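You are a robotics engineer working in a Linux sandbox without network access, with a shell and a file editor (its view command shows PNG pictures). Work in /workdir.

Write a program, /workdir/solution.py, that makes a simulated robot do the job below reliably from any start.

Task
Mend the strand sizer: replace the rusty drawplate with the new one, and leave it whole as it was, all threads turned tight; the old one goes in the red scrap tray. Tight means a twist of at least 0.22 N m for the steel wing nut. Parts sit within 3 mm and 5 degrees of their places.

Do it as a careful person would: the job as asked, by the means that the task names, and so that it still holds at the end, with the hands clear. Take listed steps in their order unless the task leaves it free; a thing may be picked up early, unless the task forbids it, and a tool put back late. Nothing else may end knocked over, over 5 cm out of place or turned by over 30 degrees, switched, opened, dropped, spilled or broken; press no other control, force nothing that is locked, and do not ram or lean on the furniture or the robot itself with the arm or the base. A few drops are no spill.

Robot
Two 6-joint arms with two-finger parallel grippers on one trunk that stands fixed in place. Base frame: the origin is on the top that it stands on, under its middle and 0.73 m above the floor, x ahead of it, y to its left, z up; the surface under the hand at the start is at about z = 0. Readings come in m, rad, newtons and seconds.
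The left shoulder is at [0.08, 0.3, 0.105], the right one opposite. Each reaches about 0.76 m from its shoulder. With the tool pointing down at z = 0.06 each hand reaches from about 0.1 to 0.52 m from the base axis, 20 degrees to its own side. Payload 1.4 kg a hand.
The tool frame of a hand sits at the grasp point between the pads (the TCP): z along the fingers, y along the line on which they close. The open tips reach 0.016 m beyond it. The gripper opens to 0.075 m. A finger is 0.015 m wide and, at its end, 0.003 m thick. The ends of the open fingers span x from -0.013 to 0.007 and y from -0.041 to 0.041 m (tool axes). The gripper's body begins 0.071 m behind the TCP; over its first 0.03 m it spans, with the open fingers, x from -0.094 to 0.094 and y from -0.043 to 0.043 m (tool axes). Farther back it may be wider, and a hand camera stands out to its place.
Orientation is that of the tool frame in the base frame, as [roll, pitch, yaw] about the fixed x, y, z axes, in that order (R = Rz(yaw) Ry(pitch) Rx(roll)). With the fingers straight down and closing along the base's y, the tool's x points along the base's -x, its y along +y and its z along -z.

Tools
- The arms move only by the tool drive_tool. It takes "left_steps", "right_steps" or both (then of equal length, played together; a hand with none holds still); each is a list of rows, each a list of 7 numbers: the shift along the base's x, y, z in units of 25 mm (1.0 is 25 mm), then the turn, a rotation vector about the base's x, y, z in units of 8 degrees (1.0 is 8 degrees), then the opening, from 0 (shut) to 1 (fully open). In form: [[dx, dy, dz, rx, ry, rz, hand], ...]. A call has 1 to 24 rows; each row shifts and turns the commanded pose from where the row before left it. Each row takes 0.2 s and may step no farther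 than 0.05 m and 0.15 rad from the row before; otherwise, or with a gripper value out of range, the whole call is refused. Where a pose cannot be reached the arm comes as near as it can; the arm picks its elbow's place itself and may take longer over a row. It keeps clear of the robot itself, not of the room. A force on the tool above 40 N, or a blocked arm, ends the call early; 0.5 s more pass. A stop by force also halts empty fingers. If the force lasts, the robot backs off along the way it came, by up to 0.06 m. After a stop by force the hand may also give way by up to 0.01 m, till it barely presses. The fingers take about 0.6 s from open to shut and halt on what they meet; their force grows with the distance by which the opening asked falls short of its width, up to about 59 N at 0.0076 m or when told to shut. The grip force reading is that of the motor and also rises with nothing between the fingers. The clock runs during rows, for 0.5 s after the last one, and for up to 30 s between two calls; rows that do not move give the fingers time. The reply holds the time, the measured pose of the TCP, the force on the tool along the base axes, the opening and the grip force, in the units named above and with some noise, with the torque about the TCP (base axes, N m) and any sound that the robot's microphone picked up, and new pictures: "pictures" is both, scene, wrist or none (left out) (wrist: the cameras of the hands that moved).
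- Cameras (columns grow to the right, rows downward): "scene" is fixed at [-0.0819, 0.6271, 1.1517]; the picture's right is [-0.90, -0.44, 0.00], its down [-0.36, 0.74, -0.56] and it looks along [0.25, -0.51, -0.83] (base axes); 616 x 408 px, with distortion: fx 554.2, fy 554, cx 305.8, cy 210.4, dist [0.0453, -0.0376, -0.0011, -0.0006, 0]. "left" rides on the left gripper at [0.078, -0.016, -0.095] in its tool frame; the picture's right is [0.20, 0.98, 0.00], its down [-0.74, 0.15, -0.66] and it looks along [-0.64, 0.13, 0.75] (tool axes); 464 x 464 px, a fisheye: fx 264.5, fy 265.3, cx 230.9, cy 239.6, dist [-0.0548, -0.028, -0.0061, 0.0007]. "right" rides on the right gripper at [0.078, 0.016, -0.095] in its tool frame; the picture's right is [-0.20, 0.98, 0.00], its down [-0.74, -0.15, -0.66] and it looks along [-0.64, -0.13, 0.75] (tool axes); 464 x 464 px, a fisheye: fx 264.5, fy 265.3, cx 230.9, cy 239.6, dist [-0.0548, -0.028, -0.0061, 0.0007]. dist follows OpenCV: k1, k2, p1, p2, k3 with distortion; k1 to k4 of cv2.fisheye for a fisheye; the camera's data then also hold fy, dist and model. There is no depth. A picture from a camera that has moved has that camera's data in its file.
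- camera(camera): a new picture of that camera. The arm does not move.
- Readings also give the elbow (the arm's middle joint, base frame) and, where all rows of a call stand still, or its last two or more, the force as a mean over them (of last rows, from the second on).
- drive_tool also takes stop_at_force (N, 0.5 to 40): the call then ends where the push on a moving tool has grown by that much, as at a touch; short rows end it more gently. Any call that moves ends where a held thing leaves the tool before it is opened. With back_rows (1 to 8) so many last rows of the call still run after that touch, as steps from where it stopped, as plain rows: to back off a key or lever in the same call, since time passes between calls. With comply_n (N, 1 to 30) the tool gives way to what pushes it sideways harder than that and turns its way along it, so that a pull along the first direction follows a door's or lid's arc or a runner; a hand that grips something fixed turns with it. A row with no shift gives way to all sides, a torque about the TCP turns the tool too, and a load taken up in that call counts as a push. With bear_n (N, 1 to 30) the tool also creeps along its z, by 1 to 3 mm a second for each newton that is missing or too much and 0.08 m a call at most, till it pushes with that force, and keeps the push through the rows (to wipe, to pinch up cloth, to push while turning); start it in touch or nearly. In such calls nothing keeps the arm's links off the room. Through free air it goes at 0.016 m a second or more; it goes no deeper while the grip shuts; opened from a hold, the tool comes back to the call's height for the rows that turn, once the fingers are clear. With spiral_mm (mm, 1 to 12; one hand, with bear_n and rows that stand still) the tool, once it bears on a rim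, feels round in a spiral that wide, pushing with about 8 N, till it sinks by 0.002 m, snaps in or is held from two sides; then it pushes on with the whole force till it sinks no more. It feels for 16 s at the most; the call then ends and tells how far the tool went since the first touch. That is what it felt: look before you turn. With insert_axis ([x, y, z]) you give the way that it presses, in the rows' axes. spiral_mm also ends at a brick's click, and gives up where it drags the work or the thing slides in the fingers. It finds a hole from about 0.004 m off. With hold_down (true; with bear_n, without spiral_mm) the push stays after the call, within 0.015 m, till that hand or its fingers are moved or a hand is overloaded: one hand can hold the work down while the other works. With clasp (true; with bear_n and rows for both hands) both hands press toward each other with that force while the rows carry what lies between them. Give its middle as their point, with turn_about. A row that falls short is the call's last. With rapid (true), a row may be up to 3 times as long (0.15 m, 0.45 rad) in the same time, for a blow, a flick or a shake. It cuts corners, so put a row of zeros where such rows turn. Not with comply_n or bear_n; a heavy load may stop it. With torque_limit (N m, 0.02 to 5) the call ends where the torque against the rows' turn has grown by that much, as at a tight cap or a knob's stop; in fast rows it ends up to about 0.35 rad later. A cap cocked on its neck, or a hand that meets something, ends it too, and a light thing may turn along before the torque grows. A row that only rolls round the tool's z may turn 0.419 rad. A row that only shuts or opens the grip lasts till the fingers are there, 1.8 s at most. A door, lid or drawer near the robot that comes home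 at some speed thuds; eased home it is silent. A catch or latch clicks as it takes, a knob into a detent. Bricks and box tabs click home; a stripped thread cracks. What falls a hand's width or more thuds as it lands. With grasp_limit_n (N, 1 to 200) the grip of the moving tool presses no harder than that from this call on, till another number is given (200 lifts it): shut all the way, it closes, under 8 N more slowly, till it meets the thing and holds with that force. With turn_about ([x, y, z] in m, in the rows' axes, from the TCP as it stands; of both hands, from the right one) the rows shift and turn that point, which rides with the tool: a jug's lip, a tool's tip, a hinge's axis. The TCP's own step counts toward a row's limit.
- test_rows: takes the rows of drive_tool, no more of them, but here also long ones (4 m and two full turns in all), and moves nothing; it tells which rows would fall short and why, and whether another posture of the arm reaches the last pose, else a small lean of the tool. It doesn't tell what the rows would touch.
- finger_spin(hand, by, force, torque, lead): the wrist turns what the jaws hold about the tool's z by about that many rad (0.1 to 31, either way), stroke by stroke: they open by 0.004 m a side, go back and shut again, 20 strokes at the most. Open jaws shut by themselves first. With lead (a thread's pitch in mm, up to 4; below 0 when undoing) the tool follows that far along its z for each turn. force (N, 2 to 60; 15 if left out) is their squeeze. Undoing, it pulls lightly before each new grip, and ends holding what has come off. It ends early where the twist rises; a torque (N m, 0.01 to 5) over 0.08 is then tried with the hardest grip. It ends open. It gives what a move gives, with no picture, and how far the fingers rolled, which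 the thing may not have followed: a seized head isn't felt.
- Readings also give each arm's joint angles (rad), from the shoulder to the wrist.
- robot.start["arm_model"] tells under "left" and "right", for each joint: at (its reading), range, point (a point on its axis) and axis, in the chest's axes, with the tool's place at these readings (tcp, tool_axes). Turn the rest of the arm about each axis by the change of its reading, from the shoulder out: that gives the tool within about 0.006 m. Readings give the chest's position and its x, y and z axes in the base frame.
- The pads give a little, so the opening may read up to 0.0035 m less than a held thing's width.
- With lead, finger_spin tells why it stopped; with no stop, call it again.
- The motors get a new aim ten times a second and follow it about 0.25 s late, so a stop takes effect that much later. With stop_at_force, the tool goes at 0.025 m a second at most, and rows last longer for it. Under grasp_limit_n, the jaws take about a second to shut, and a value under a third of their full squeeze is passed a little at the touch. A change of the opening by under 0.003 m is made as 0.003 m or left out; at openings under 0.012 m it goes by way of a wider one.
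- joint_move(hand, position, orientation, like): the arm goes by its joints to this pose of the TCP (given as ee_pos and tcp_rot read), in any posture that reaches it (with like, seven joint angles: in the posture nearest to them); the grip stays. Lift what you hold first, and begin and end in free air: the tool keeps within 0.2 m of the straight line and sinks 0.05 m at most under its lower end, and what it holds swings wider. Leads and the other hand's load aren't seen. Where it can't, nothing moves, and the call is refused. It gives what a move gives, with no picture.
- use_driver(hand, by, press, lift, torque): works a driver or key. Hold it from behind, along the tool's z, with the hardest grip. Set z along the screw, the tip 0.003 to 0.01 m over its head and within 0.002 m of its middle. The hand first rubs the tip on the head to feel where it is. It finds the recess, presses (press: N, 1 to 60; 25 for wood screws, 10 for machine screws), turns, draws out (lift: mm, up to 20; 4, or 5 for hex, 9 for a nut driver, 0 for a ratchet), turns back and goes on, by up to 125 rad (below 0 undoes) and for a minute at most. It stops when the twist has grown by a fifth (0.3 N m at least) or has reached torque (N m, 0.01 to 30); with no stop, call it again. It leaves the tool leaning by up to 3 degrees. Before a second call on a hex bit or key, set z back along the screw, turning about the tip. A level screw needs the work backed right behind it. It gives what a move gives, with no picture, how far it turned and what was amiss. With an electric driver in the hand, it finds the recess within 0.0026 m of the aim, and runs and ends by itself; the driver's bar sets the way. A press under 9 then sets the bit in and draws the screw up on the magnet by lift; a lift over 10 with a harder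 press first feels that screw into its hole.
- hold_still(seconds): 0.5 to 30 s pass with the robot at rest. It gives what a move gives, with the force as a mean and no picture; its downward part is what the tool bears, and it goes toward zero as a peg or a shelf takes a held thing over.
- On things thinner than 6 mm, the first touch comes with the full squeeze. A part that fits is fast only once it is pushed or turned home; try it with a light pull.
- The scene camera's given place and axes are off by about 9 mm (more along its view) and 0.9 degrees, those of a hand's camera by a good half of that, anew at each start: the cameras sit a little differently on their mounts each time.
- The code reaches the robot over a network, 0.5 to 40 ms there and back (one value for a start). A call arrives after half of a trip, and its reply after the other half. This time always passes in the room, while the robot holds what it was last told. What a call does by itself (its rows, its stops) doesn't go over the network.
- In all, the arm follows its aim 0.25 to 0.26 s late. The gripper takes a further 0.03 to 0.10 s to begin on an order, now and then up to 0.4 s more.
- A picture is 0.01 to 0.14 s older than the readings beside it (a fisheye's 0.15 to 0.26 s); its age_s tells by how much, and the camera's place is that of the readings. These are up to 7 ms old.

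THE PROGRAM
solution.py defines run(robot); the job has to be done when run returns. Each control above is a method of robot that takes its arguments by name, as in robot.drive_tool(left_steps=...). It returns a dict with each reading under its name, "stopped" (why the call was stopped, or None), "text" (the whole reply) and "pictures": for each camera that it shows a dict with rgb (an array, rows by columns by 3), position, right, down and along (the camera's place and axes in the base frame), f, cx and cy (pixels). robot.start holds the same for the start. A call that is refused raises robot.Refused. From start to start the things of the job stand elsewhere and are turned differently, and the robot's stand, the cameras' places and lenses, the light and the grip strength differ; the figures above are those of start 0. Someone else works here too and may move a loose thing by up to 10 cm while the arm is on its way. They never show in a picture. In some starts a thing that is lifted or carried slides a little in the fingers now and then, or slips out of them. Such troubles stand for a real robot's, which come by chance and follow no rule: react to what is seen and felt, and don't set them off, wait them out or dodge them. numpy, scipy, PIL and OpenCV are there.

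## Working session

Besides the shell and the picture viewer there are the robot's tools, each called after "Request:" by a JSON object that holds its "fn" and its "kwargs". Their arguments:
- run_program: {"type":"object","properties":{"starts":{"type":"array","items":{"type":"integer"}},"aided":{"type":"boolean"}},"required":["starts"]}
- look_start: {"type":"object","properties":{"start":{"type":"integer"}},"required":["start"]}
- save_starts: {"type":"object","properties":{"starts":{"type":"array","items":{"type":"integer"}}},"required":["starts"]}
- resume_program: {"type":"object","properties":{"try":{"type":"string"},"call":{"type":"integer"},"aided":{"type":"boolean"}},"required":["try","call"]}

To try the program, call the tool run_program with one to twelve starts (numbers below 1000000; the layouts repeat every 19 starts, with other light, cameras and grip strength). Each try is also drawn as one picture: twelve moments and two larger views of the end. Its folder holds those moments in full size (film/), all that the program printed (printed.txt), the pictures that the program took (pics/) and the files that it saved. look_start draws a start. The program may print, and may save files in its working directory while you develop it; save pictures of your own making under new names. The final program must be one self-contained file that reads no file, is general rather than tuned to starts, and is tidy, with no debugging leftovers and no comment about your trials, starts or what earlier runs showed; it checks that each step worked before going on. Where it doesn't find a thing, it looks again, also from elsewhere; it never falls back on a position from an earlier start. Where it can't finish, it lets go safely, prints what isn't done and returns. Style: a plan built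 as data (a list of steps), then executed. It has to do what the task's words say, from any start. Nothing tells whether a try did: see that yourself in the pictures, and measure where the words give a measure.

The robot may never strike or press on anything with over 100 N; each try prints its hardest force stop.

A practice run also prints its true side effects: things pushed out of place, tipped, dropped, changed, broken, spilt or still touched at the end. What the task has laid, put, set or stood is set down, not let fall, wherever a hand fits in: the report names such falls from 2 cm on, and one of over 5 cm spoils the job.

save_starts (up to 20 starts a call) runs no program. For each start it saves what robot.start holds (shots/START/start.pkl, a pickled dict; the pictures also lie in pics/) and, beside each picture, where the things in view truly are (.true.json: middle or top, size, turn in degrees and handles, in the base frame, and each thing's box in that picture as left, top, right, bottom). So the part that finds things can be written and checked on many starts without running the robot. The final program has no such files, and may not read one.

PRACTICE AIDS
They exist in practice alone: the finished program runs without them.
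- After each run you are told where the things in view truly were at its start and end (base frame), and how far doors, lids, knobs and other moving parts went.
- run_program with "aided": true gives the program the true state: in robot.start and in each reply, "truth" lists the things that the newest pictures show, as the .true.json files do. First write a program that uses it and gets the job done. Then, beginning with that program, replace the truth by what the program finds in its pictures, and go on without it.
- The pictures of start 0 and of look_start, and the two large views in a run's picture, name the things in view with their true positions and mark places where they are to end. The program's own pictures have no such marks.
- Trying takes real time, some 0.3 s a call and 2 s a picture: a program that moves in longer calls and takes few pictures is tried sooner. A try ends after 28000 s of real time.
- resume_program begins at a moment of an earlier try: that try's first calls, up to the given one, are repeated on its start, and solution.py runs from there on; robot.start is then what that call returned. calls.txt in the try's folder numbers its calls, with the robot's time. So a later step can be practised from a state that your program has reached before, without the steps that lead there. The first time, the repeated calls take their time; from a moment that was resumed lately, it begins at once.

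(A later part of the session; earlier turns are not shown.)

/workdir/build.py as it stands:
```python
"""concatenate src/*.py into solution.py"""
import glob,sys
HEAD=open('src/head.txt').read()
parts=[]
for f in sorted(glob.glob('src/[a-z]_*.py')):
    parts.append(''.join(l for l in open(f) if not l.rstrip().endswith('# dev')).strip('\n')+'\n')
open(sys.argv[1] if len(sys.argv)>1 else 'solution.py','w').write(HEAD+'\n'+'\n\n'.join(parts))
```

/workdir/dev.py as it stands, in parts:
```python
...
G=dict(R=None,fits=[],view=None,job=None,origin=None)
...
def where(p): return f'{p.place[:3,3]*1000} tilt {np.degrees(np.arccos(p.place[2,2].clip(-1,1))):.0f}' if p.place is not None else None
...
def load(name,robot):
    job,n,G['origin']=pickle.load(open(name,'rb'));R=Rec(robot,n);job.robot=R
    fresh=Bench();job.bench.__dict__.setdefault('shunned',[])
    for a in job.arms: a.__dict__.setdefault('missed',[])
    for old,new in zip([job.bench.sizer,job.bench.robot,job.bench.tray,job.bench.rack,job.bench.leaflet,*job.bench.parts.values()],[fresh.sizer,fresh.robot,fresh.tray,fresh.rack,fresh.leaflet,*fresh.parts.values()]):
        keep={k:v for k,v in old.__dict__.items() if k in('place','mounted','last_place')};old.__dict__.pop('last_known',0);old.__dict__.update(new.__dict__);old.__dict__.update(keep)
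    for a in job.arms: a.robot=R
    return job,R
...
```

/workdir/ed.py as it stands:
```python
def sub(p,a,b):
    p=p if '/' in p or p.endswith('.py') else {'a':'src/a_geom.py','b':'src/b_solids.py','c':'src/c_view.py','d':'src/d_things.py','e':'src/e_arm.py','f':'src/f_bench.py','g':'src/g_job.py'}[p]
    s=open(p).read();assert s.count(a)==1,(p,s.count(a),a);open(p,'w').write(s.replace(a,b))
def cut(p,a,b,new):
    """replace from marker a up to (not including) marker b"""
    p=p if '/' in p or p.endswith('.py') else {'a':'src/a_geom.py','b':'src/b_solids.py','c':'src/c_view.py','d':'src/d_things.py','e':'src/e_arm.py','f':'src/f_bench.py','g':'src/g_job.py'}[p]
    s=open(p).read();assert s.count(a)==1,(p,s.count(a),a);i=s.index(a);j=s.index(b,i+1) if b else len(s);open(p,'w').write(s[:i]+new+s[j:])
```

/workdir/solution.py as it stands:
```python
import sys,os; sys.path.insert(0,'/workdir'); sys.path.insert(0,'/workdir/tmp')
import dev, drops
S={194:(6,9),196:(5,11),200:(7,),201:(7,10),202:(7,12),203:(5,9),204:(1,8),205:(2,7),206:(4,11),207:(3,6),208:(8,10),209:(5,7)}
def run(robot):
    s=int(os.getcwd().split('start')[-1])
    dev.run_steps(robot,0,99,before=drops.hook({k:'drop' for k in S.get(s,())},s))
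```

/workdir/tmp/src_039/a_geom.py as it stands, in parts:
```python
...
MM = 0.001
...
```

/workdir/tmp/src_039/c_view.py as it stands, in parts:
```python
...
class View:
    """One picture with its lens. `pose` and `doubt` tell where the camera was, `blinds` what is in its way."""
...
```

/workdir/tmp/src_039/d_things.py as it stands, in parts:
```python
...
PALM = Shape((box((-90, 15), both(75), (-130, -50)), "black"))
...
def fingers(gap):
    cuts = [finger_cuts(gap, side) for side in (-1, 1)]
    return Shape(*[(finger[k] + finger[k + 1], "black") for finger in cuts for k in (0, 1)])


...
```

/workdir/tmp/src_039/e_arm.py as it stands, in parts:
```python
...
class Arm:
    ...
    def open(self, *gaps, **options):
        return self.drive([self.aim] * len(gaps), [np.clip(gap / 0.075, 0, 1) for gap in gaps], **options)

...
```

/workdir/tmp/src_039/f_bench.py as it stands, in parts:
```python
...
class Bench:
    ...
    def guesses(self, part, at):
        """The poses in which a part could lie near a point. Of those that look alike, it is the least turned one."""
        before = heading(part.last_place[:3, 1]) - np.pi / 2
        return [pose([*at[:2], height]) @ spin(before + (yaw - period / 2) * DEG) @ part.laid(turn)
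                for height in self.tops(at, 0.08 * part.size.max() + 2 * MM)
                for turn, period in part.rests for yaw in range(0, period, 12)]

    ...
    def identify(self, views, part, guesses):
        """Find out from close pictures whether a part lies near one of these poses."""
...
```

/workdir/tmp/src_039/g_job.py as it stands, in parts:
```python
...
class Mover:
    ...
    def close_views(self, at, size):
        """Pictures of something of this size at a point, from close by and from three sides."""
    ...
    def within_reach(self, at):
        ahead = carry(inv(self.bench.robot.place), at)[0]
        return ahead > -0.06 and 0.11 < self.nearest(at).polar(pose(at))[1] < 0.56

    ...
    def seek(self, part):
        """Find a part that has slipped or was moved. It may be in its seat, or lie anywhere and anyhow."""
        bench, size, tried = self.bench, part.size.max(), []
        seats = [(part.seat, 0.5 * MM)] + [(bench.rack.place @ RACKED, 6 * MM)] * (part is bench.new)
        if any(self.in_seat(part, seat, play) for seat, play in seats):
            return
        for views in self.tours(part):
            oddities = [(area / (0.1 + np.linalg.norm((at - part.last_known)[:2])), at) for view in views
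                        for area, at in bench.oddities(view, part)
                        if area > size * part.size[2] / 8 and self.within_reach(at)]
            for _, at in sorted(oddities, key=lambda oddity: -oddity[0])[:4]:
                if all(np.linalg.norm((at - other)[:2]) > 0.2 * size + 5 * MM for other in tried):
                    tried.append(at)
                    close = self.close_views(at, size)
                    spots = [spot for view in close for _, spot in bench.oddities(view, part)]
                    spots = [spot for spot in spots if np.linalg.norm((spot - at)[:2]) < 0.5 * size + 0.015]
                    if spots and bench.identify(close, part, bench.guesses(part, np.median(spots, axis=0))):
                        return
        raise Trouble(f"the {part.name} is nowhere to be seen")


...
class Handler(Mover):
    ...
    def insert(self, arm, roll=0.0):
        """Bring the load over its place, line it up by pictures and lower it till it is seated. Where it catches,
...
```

View /workdir/tmp/s204.jpg

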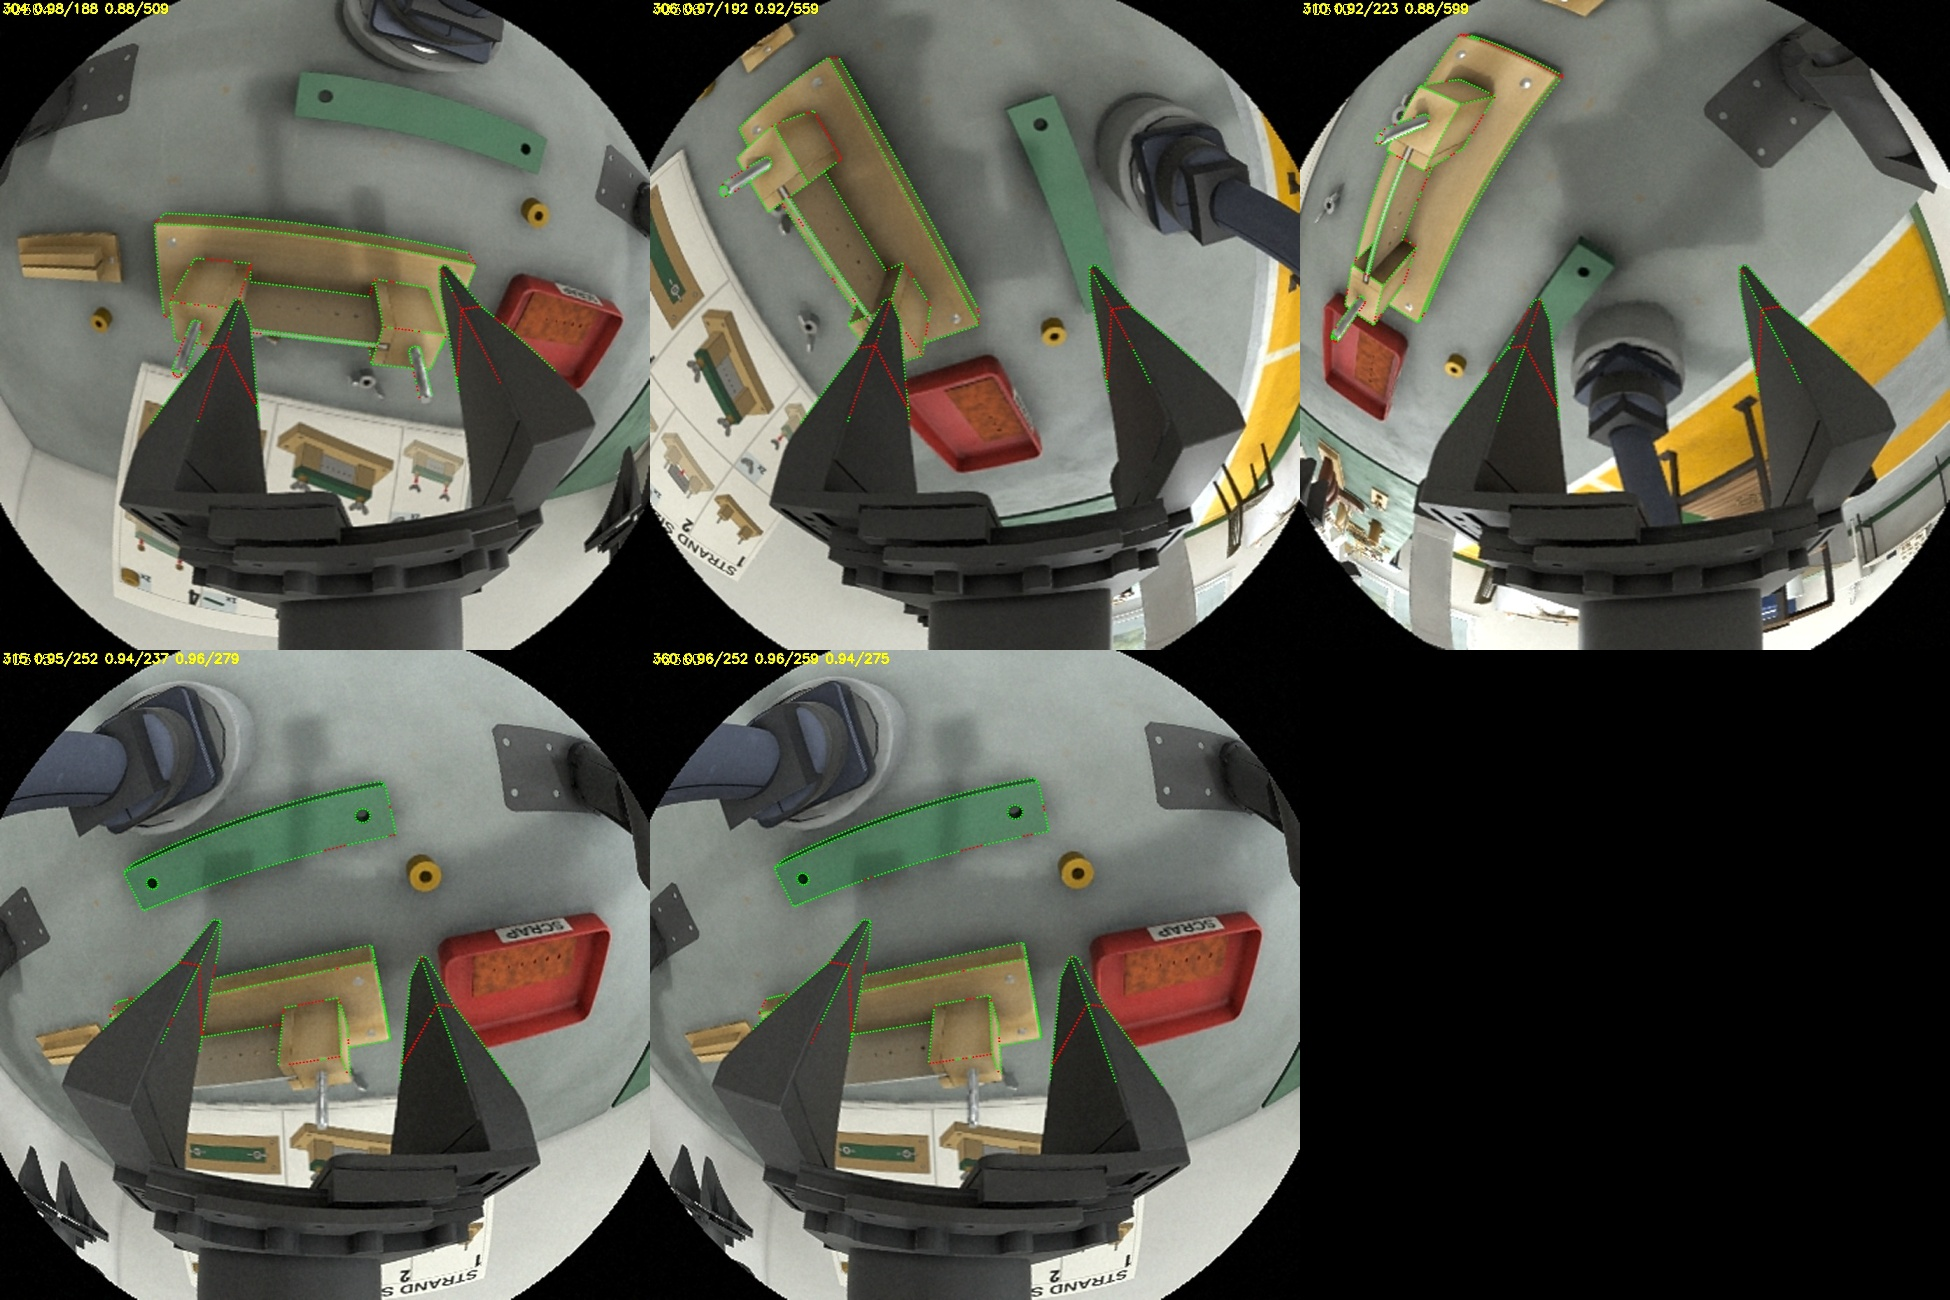

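```bash
cd /workdir && export OMP_NUM_THREADS=1 OPENBLAS_NUM_THREADS=1 && python3 - <<'E'
from ed import *
sub('g','''                    close = self.close_views(at, size)
''','''                    close = self.close_views(at, size)
                    if len(close) < 2:
                        close += views
''')
sub('g','ahead > -0.06 and 0.11 < self','ahead > -0.06 and 0.05 < self')
E
cat > tmp/qid.py <<'E'
import sys; sys.path.insert(0,'/workdir')
import dev,f_bench
from dev import *
class Dummy: start={};Refused=KeyError
d,name=sys.argv[1:3];at=np.array(eval(sys.argv[3]))*MM;ns=eval(sys.argv[4])
job,R=dev.load(f'runs/{d}/end.pkl',Dummy());b=job.bench;p=b.parts[name];G['R']=None
f_bench.DEBUG=len(sys.argv)>5
def view(n):
    q=pickle.load(open(f'runs/{d}/views/{n:04d}.pkl','rb'))
    for t in (b.tray,b.rack,b.leaflet,*b.parts.values()): t.place=q['places'].get(t.name);t.mounted=q['mounted'].get(t.name)
    v=View(q['shot']);v.pose,v.doubt,v.blinds=q['pose'],q['doubt'],[(fingers(q['gap']),q['hand']),(PALM,q['hand'])];return v
for n in ns:
    vs=[view(k) for k in n];p.place=None
    print(n,b.identify(vs,p,b.guesses(p,at)),round(b.last[0],2),where(p))
E
timeout 500 python3 tmp/qid.py 039_start204 "clamp bar" "(-144,66,0)" "[(315,),(315,304,306,310),(330,327),(347,344)]" dbg
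```

```text
      guess 0.76 [[0.96, 0.93, 279.0]] [-146.   63.   -4.] 3.0
      guess 0.48 [[0.66, 0.26, 150.0]] [-157.   62.   20.] 115.0
      guess 0.41 [[0.96, 0.93, 279.0]] [-146.   63.   -4.] 3.0
      guess 0.36 [[0.96, 0.93, 279.0]] [-146.   63.   -4.] 3.0
(315,) True 1.14 [-157.87   62.29   20.84] tilt 117
      guess 0.7 [[0.98, 0.96, 284.0], [0.81, 0.74, 160.0], [0.82, 0.47, 193.0], [0.94, 0.94, 115.0]] [-148.   64.    1.] 1.0
      guess 0.43 [[0.48, 0.11, 160.0], [0.39, 0.38, 73.0], [0.5, 0.51, 74.0], [0.38, 0.17, 36.0]] [-163.   64.    2.] 83.0
      guess 0.41 [[0.98, 0.96, 284.0], [0.81, 0.74, 160.0], [0.84, 0.47, 196.0], [0.96, 0.95, 115.0]] [-148.   64.    1.] 0.0
      guess 0.38 [[0.68, 0.34, 142.0], [0.59, 0.43, 126.0], [0.45, 0.39, 76.0], [0.2, 0.06, 19.0]] [-154.   63.   11.] 124.0
(315, 304, 306, 310) True 1.59 [-147.84   63.67    0.25] tilt 0
      guess 0.74 [[0.98, 0.97, 284.0], [0.9, 0.87, 248.0]] [-147.   64.   -3.] 2.0
      guess 0.47 [[0.7, 0.41, 162.0], [0.63, 0.33, 137.0]] [-158.   61.   22.] 115.0
      guess 0.4 [[0.98, 0.96, 283.0], [0.88, 0.85, 245.0]] [-147.   64.   -4.] 2.0
      guess 0.36 [[0.98, 0.97, 284.0], [0.92, 0.89, 251.0]] [-147.   64.   -3.] 2.0
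(330, 327) True 1.68 [-146.85   62.87   -2.93] tilt 0
      guess 0.75 [[0.95, 0.92, 277.0], [0.88, 0.8, 244.0]] [-147.   63.   -4.] 2.0
      guess 0.48 [[0.71, 0.38, 168.0], [0.57, 0.3, 123.0]] [-158.   62.   22.] 115.0
      guess 0.41 [[0.95, 0.92, 277.0], [0.87, 0.8, 242.0]] [-147.   64.   -3.] 2.0
      guess 0.37 [[0.95, 0.93, 278.0], [0.9, 0.83, 247.0]] [-147.   63.   -3.] 2.0
(347, 344) True 1.66 [-147.08   63.26   -3.09] tilt 0
```

```bash
cd /workdir && python3 build.py && wc -l solution.py && awk 'length>120' solution.py | wc -l && python3 -m py_compile solution.py && ls runs | tail -5 && diff <(cat tmp/solution_039.py) solution.py
```

```text
2115 solution.py
0
039_start205
039_start206
039_start207
039_start208
039_start209
1407c1407
<         return ahead > -0.06 and 0.11 < self.nearest(at).polar(pose(at))[1] < 0.56
---
>         return ahead > -0.06 and 0.05 < self.nearest(at).polar(pose(at))[1] < 0.56
1441a1442,1443
>                     if len(close) < 2:
>                         close += views
```

```bash
cd /workdir && cat tmp/stub.py && cat drops.py && cat dev.py
```

```text
import sys,os; sys.path.insert(0,'/workdir'); sys.path.insert(0,'/workdir/tmp')
import dev, drops
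S={194:(6,9),196:(5,11),200:(7,),201:(7,10),202:(7,12),203:(5,9),204:(1,8),205:(2,7),206:(4,11),207:(3,6),208:(8,10),209:(5,7)}
def run(robot):
    s=int(os.getcwd().split('start')[-1])
    dev.run_steps(robot,0,99,before=drops.hook({k:'drop' for k in S.get(s,())},s))
"""dev: let parts go in mid air or on their side, and let the plan recover"""
import dev
from dev import *
def hook(schedule,seed):
    """schedule: {step index: 'drop'|'tip'}"""
    rng=np.random.default_rng(seed)
    def before(job,i):
        for a in job.arms: a.__dict__.pop('drive',None)
        for k in ('stance','set_down'): job.__dict__.pop(k,None)
        kind=schedule.get(i)
        if kind=='drop':
            for arm in job.arms:
                def drive(aims,grips=None,arm=arm,**k):
                    if arm.load and np.linalg.norm((aims[-1]-arm.aim)[:2,3])>.03:
                        for a in job.arms: a.__dict__.pop('drive',None)
                        row=int(rng.integers(1,max(2,len(aims)-1)));aims=aims[:row+1]+aims[row:row+1]*6
                        grips=[arm.grip]*row+[(arm.grasp.width+.012)/.075]*3+[0]*4
                        print('LET GO',arm.load.name,'row',row)
                    return Arm.drive(arm,aims,grips,**k)
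                arm.drive=drive
        if kind=='tip':
            name=PLAN[i][1]
            def set_down(arm,place):
                del job.set_down
                part=arm.load;base=place@inv(arm.held);lean=(78 if name=='clamp bar' else 70)*DEG
                opts=[]
                for s in (-1,1):
                  for h in (.012,.02,.03,.045):
                    t=shifted(base,EZ*h)@pose(turn=rot(EX*s*lean));pts=swept([t],arm.gap+.02)
                    if pts[:,2].min()>.002 and job.bench.clearance(pts,part)>.01 and arm.strain(t)<.01: opts.append((h,t));break
                if not opts: print('NO TIP');return Handler.set_down(job,arm,place)
                t=min(opts,key=lambda o:o[0])[1]
                print('TIP',name,t[2,3]);arm.move(shifted(t,EZ*.02),t);arm.load=None;arm.open(arm.grasp.width+.012,arm.grasp.width+.02)
                clear=shifted(arm.tool,t[:3,2]*(-.04,-.04,0)+EZ*.003);arm.move(clear,shifted(clear,EZ*.02),shifted(levelled(clear),EZ*.045));arm.load=part;arm.open(0,0)
            job.set_down=set_down
    return before
"""dev harness: runs PLAN steps with checkpoints, logs and overlays"""
from dv import *
import os, traceback, g_job, f_bench, c_view
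from g_job import *
SKIP=('left_','right_','chest','clock','right joints','left joints','stops so','taken')
class Rec:
    def __init__(s,robot,n0=0): s.robot=robot;s.start=robot.start;s.Refused=robot.Refused;s.log=[('start',{},robot.start)];s.truth=robot.start.get('truth');s.n=n0;s.clock=0
    def __getattr__(s,n):
        def f(**k):
            r=getattr(s.robot,n)(**k);s.n+=1;s.log.append((n,k,{a:b for a,b in r.items() if a!='pictures' or KEEP}));s.clock=r.get('clock',s.clock)
            if r.get('truth'): s.truth=r['truth']
            ex=[l for l in r['text'].split('\n') if l and not l.startswith(SKIP)]
            if ex and n!='camera' and 'every row is in reach' not in r['text']: print('   !',s.n,[e[:95] for e in ex])
            return r
        return f
KEEP=False
G=dict(R=None,fits=[],view=None,job=None,origin=None)
_fit=Fit.__init__
def fit_init(self,view,*a,**k):
    _fit(self,view,*a,**k);self.view=view;G['fits'].append(self)
Fit.__init__=fit_init
def flush():
    v=G['view']
    if v is None: return
    im=canvas(v,2);best={}
    for f in G['fits']:
        if f.view is v and hasattr(f,'good'):
            k=len(f.outline.view.size)*0+f.nplanes
            if k not in best or f.match>=best[k].match: best[k]=f
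    for f in best.values(): drawfit(im,f)
    cv2.imwrite(f'v{v.n:04d}.jpg',label(im,f'{v.n} '+' '.join(f'{f.match:.2f}/{f.count}' for f in best.values())))
    G['fits']=[];G['view']=None
def fit_init2(self,view,shape,*a,**k):
    self.nplanes=len(shape.planes);fit_init(self,view,shape,*a,**k)
Fit.__init__=fit_init2
_pic=Arm.picture
def picture(self):
    flush();r=self.robot.camera(camera=self.side)['pictures'][self.side];v=View(r);v.n=G['R'].n;G['view']=v;v.shot=r;return v
Arm.picture=picture
_sv=Mover.scene_view
def scene_view(self):
    flush();v=_sv(self);v.n=G['R'].n;G['view']=v;return v
Mover.scene_view=scene_view
_look=Bench.look
def look(self,arm,**k):
    t0=arm.tool;h0=arm.held;v=_look(self,arm,**k)
    s=f'  look {v.n} {arm.side} tool {arm.tool[:3,3]*1000} located {getattr(v,"located",None)} jump {np.r_[(arm.tool-t0)[:3,3]*1000,np.degrees(rotvec(arm.tool@inv(t0)))]}'
    if arm.load: s+=f'\n       felt {getattr(v,"felt",None)} held {arm.held[:3,3]*1000} change {mmdeg(six_of(inv(h0)@arm.held))} at {mmdeg(six_of(arm.tool@arm.held))}'
    print(s);truth()
    os.makedirs('views',exist_ok=True)
    pickle.dump(dict(shot=v.shot,pose=v.pose,doubt=v.doubt,hand=arm.hand,gap=arm.gap,side=arm.side,load=arm.load and arm.load.name,held=arm.held,
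        places={t.name:t.place for t in self.things()},mounted={p.name:p.mounted for p in self.parts.values()},truth=G['R'].truth,origin=G['origin']),open(f'views/{v.n:04d}.pkl','wb'))
    return v
Bench.look=look
def truth():
    R=G['R']
    if not R.truth: return
    if G['origin'] is None:
        c=[t['centre'] for t in R.truth if t['name']=='green clamp bar']
        if c: G['origin']=np.array([c[0][0],c[0][1],0])
    if G['origin'] is None: return
    now={(t['name'][-9:],*np.round((np.array(t['centre'])-G['origin'])*1000).astype(int).tolist(),t['yaw'],t['tilt']) for t in R.truth if 'centre' in t}
    seen=G.setdefault('seen',set());new=now-seen;seen|=now
    if new: print('       truth',sorted(new))
def traced(cls,name,show=lambda s,a,r:''):
    old=getattr(cls,name);static=isinstance(cls.__dict__[name],staticmethod)
    def f(self,*a,**k):
        r=old(*a,**k) if static else old(self,*a,**k)
        if G['R']: print(f'  {name} #{G["R"].n} t={G["R"].clock}',show(self,a,r))
        return r
    setattr(cls,name,f)
def st(arm): return f'tool {arm.tool[:3,3]*1000} roll {np.degrees(arm.polar(arm.tool)[2]):.0f} lag {(arm.reading-arm.aim)[:3,3]*1000} F {arm.force} Tz {arm.torque[2]:.2f} gap {arm.gap*1000:.1f}'
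traced(Handler,'open_ways',lambda s,a,r:f'{[(w[:2]*1000).round().tolist() for w in r[:4]]}')
traced(Handler,'drag',lambda s,a,r:' '.join(st(x) for x in s.arms if not x.resting))
traced(Handler,'choose',lambda s,a,r:r and f'{a[0].name} {r[0].side} {r[1].tool[:3,3]*1000} w {r[1].width*1000:.0f}/{r[1].opening*1000:.0f} makeshift {r[1].makeshift:.2f} lean {np.degrees(slant(a[0].place@r[1].tool)):.0f} roll {np.degrees(r[0].polar(a[0].place@r[1].tool)[2]):.0f}')
traced(Handler,'parking',lambda s,a,r:f'{a[1].name} {mmdeg(six_of(r))}')
traced(Handler,'lower',lambda s,a,r:f'above {r*1000:.1f} '+st(a[0]))
traced(Handler,'lift',lambda s,a,r:st(a[0]))
traced(Mover,'go',lambda s,a,r:st(a[0]))
traced(Job,'stroke',lambda s,a,r:f'{r} z {a[1].place[2,3]*1000:.1f} '+st(a[0]))
traced(Job,'comes_off',lambda s,a,r:f'{r} '+st(a[0]))
traced(Job,'tighten',lambda s,a,r:st(a[0]))
traced(Arm,'settle',lambda s,a,r:f'miss {apart(s.eased(a[0])[0],s.tool,.06)*1000:.1f} '+st(s))
for nm in ('follow','find','follow_nut','seated'): traced(Bench,nm,lambda s,a,r:f'{a[1].name} {r} '+(f'{mmdeg(six_of(a[1].place))}' if a[1].place is not None else ''))
def where(p): return f'{p.place[:3,3]*1000} tilt {np.degrees(np.arccos(p.place[2,2].clip(-1,1))):.0f}' if p.place is not None else None
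traced(Bench,'identify',lambda s,a,r:f'{a[1].name} near {a[2][0][:3,3]*1000} {r} merit {s.last[0]:.2f} {where(a[1])}')
traced(Bench,'oddities',lambda s,a,r:f'view {getattr(a[0],"n",0)} '+' '.join(f'{m*1e6:.0f}@{(p*1000).round()}' for m,p in r))
traced(Handler,'release',lambda s,a,r:st(a[0]))
traced(Handler,'square_up',lambda s,a,r:st(a[0]))
traced(Handler,'grip',lambda s,a,r:st(a[0]))
def save(job,name):
    rs=[(a,a.robot,a.reply) for a in job.arms];R=job.robot;job.robot=None
    for a,_,r in rs: a.robot=None;a.reply={k:v for k,v in r.items() if k!='pictures'}
    pickle.dump((job,R.n,G['origin']),open(name,'wb'));job.robot=R
    for a,_,r in rs: a.robot=R;a.reply=r
def load(name,robot):
    job,n,G['origin']=pickle.load(open(name,'rb'));R=Rec(robot,n);job.robot=R
    fresh=Bench();job.bench.__dict__.setdefault('shunned',[])
    for a in job.arms: a.__dict__.setdefault('missed',[])
    for old,new in zip([job.bench.sizer,job.bench.robot,job.bench.tray,job.bench.rack,job.bench.leaflet,*job.bench.parts.values()],[fresh.sizer,fresh.robot,fresh.tray,fresh.rack,fresh.leaflet,*fresh.parts.values()]):
        keep={k:v for k,v in old.__dict__.items() if k in('place','mounted','last_place')};old.__dict__.pop('last_known',0);old.__dict__.update(new.__dict__);old.__dict__.update(keep)
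    for a in job.arms: a.robot=R
    return job,R
def run_steps(robot,first=0,last=99,ck=None,extra=None,before=None):
    sys.stdout=open('out.txt','w',buffering=1);t0=time.time()
    if ck: job,R=load(f'/workdir/runs/{ck}/ck{first}.pkl',robot)
    else: R=Rec(robot);job=None
    G['R']=R;truth()
    try:
        job=job or Job(R)
        if extra: extra(job,R)
        else:
          for i,(step,name) in list(enumerate(PLAN))[first:last]:
            print(f'== {i} {step} {name} call {R.n} t={R.clock} real {time.time()-t0:.0f}')
            if before: before(job,i)
            if not job.attempt(getattr(job,step),*([job.bench.parts[name]] if name else [])):
                print('GAVE UP',i,step,name,file=sys.__stdout__);print('GAVE UP')
                job.attempt(job.let_go);break
            if before: before(job,-1)
            save(job,f'ck{i+1}.pkl')
    except Exception as e:
        traceback.print_exc(file=sys.stdout);print('FAILED',repr(e),file=sys.__stdout__)
    finally:
        flush();print('real',time.time()-t0,'cpu',time.process_time());pickle.dump(R.log,open('log.pkl','wb'));sys.stdout=sys.__stdout__
        if job and before: before(job,-1)
        if job: save(job,'end.pkl')
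```

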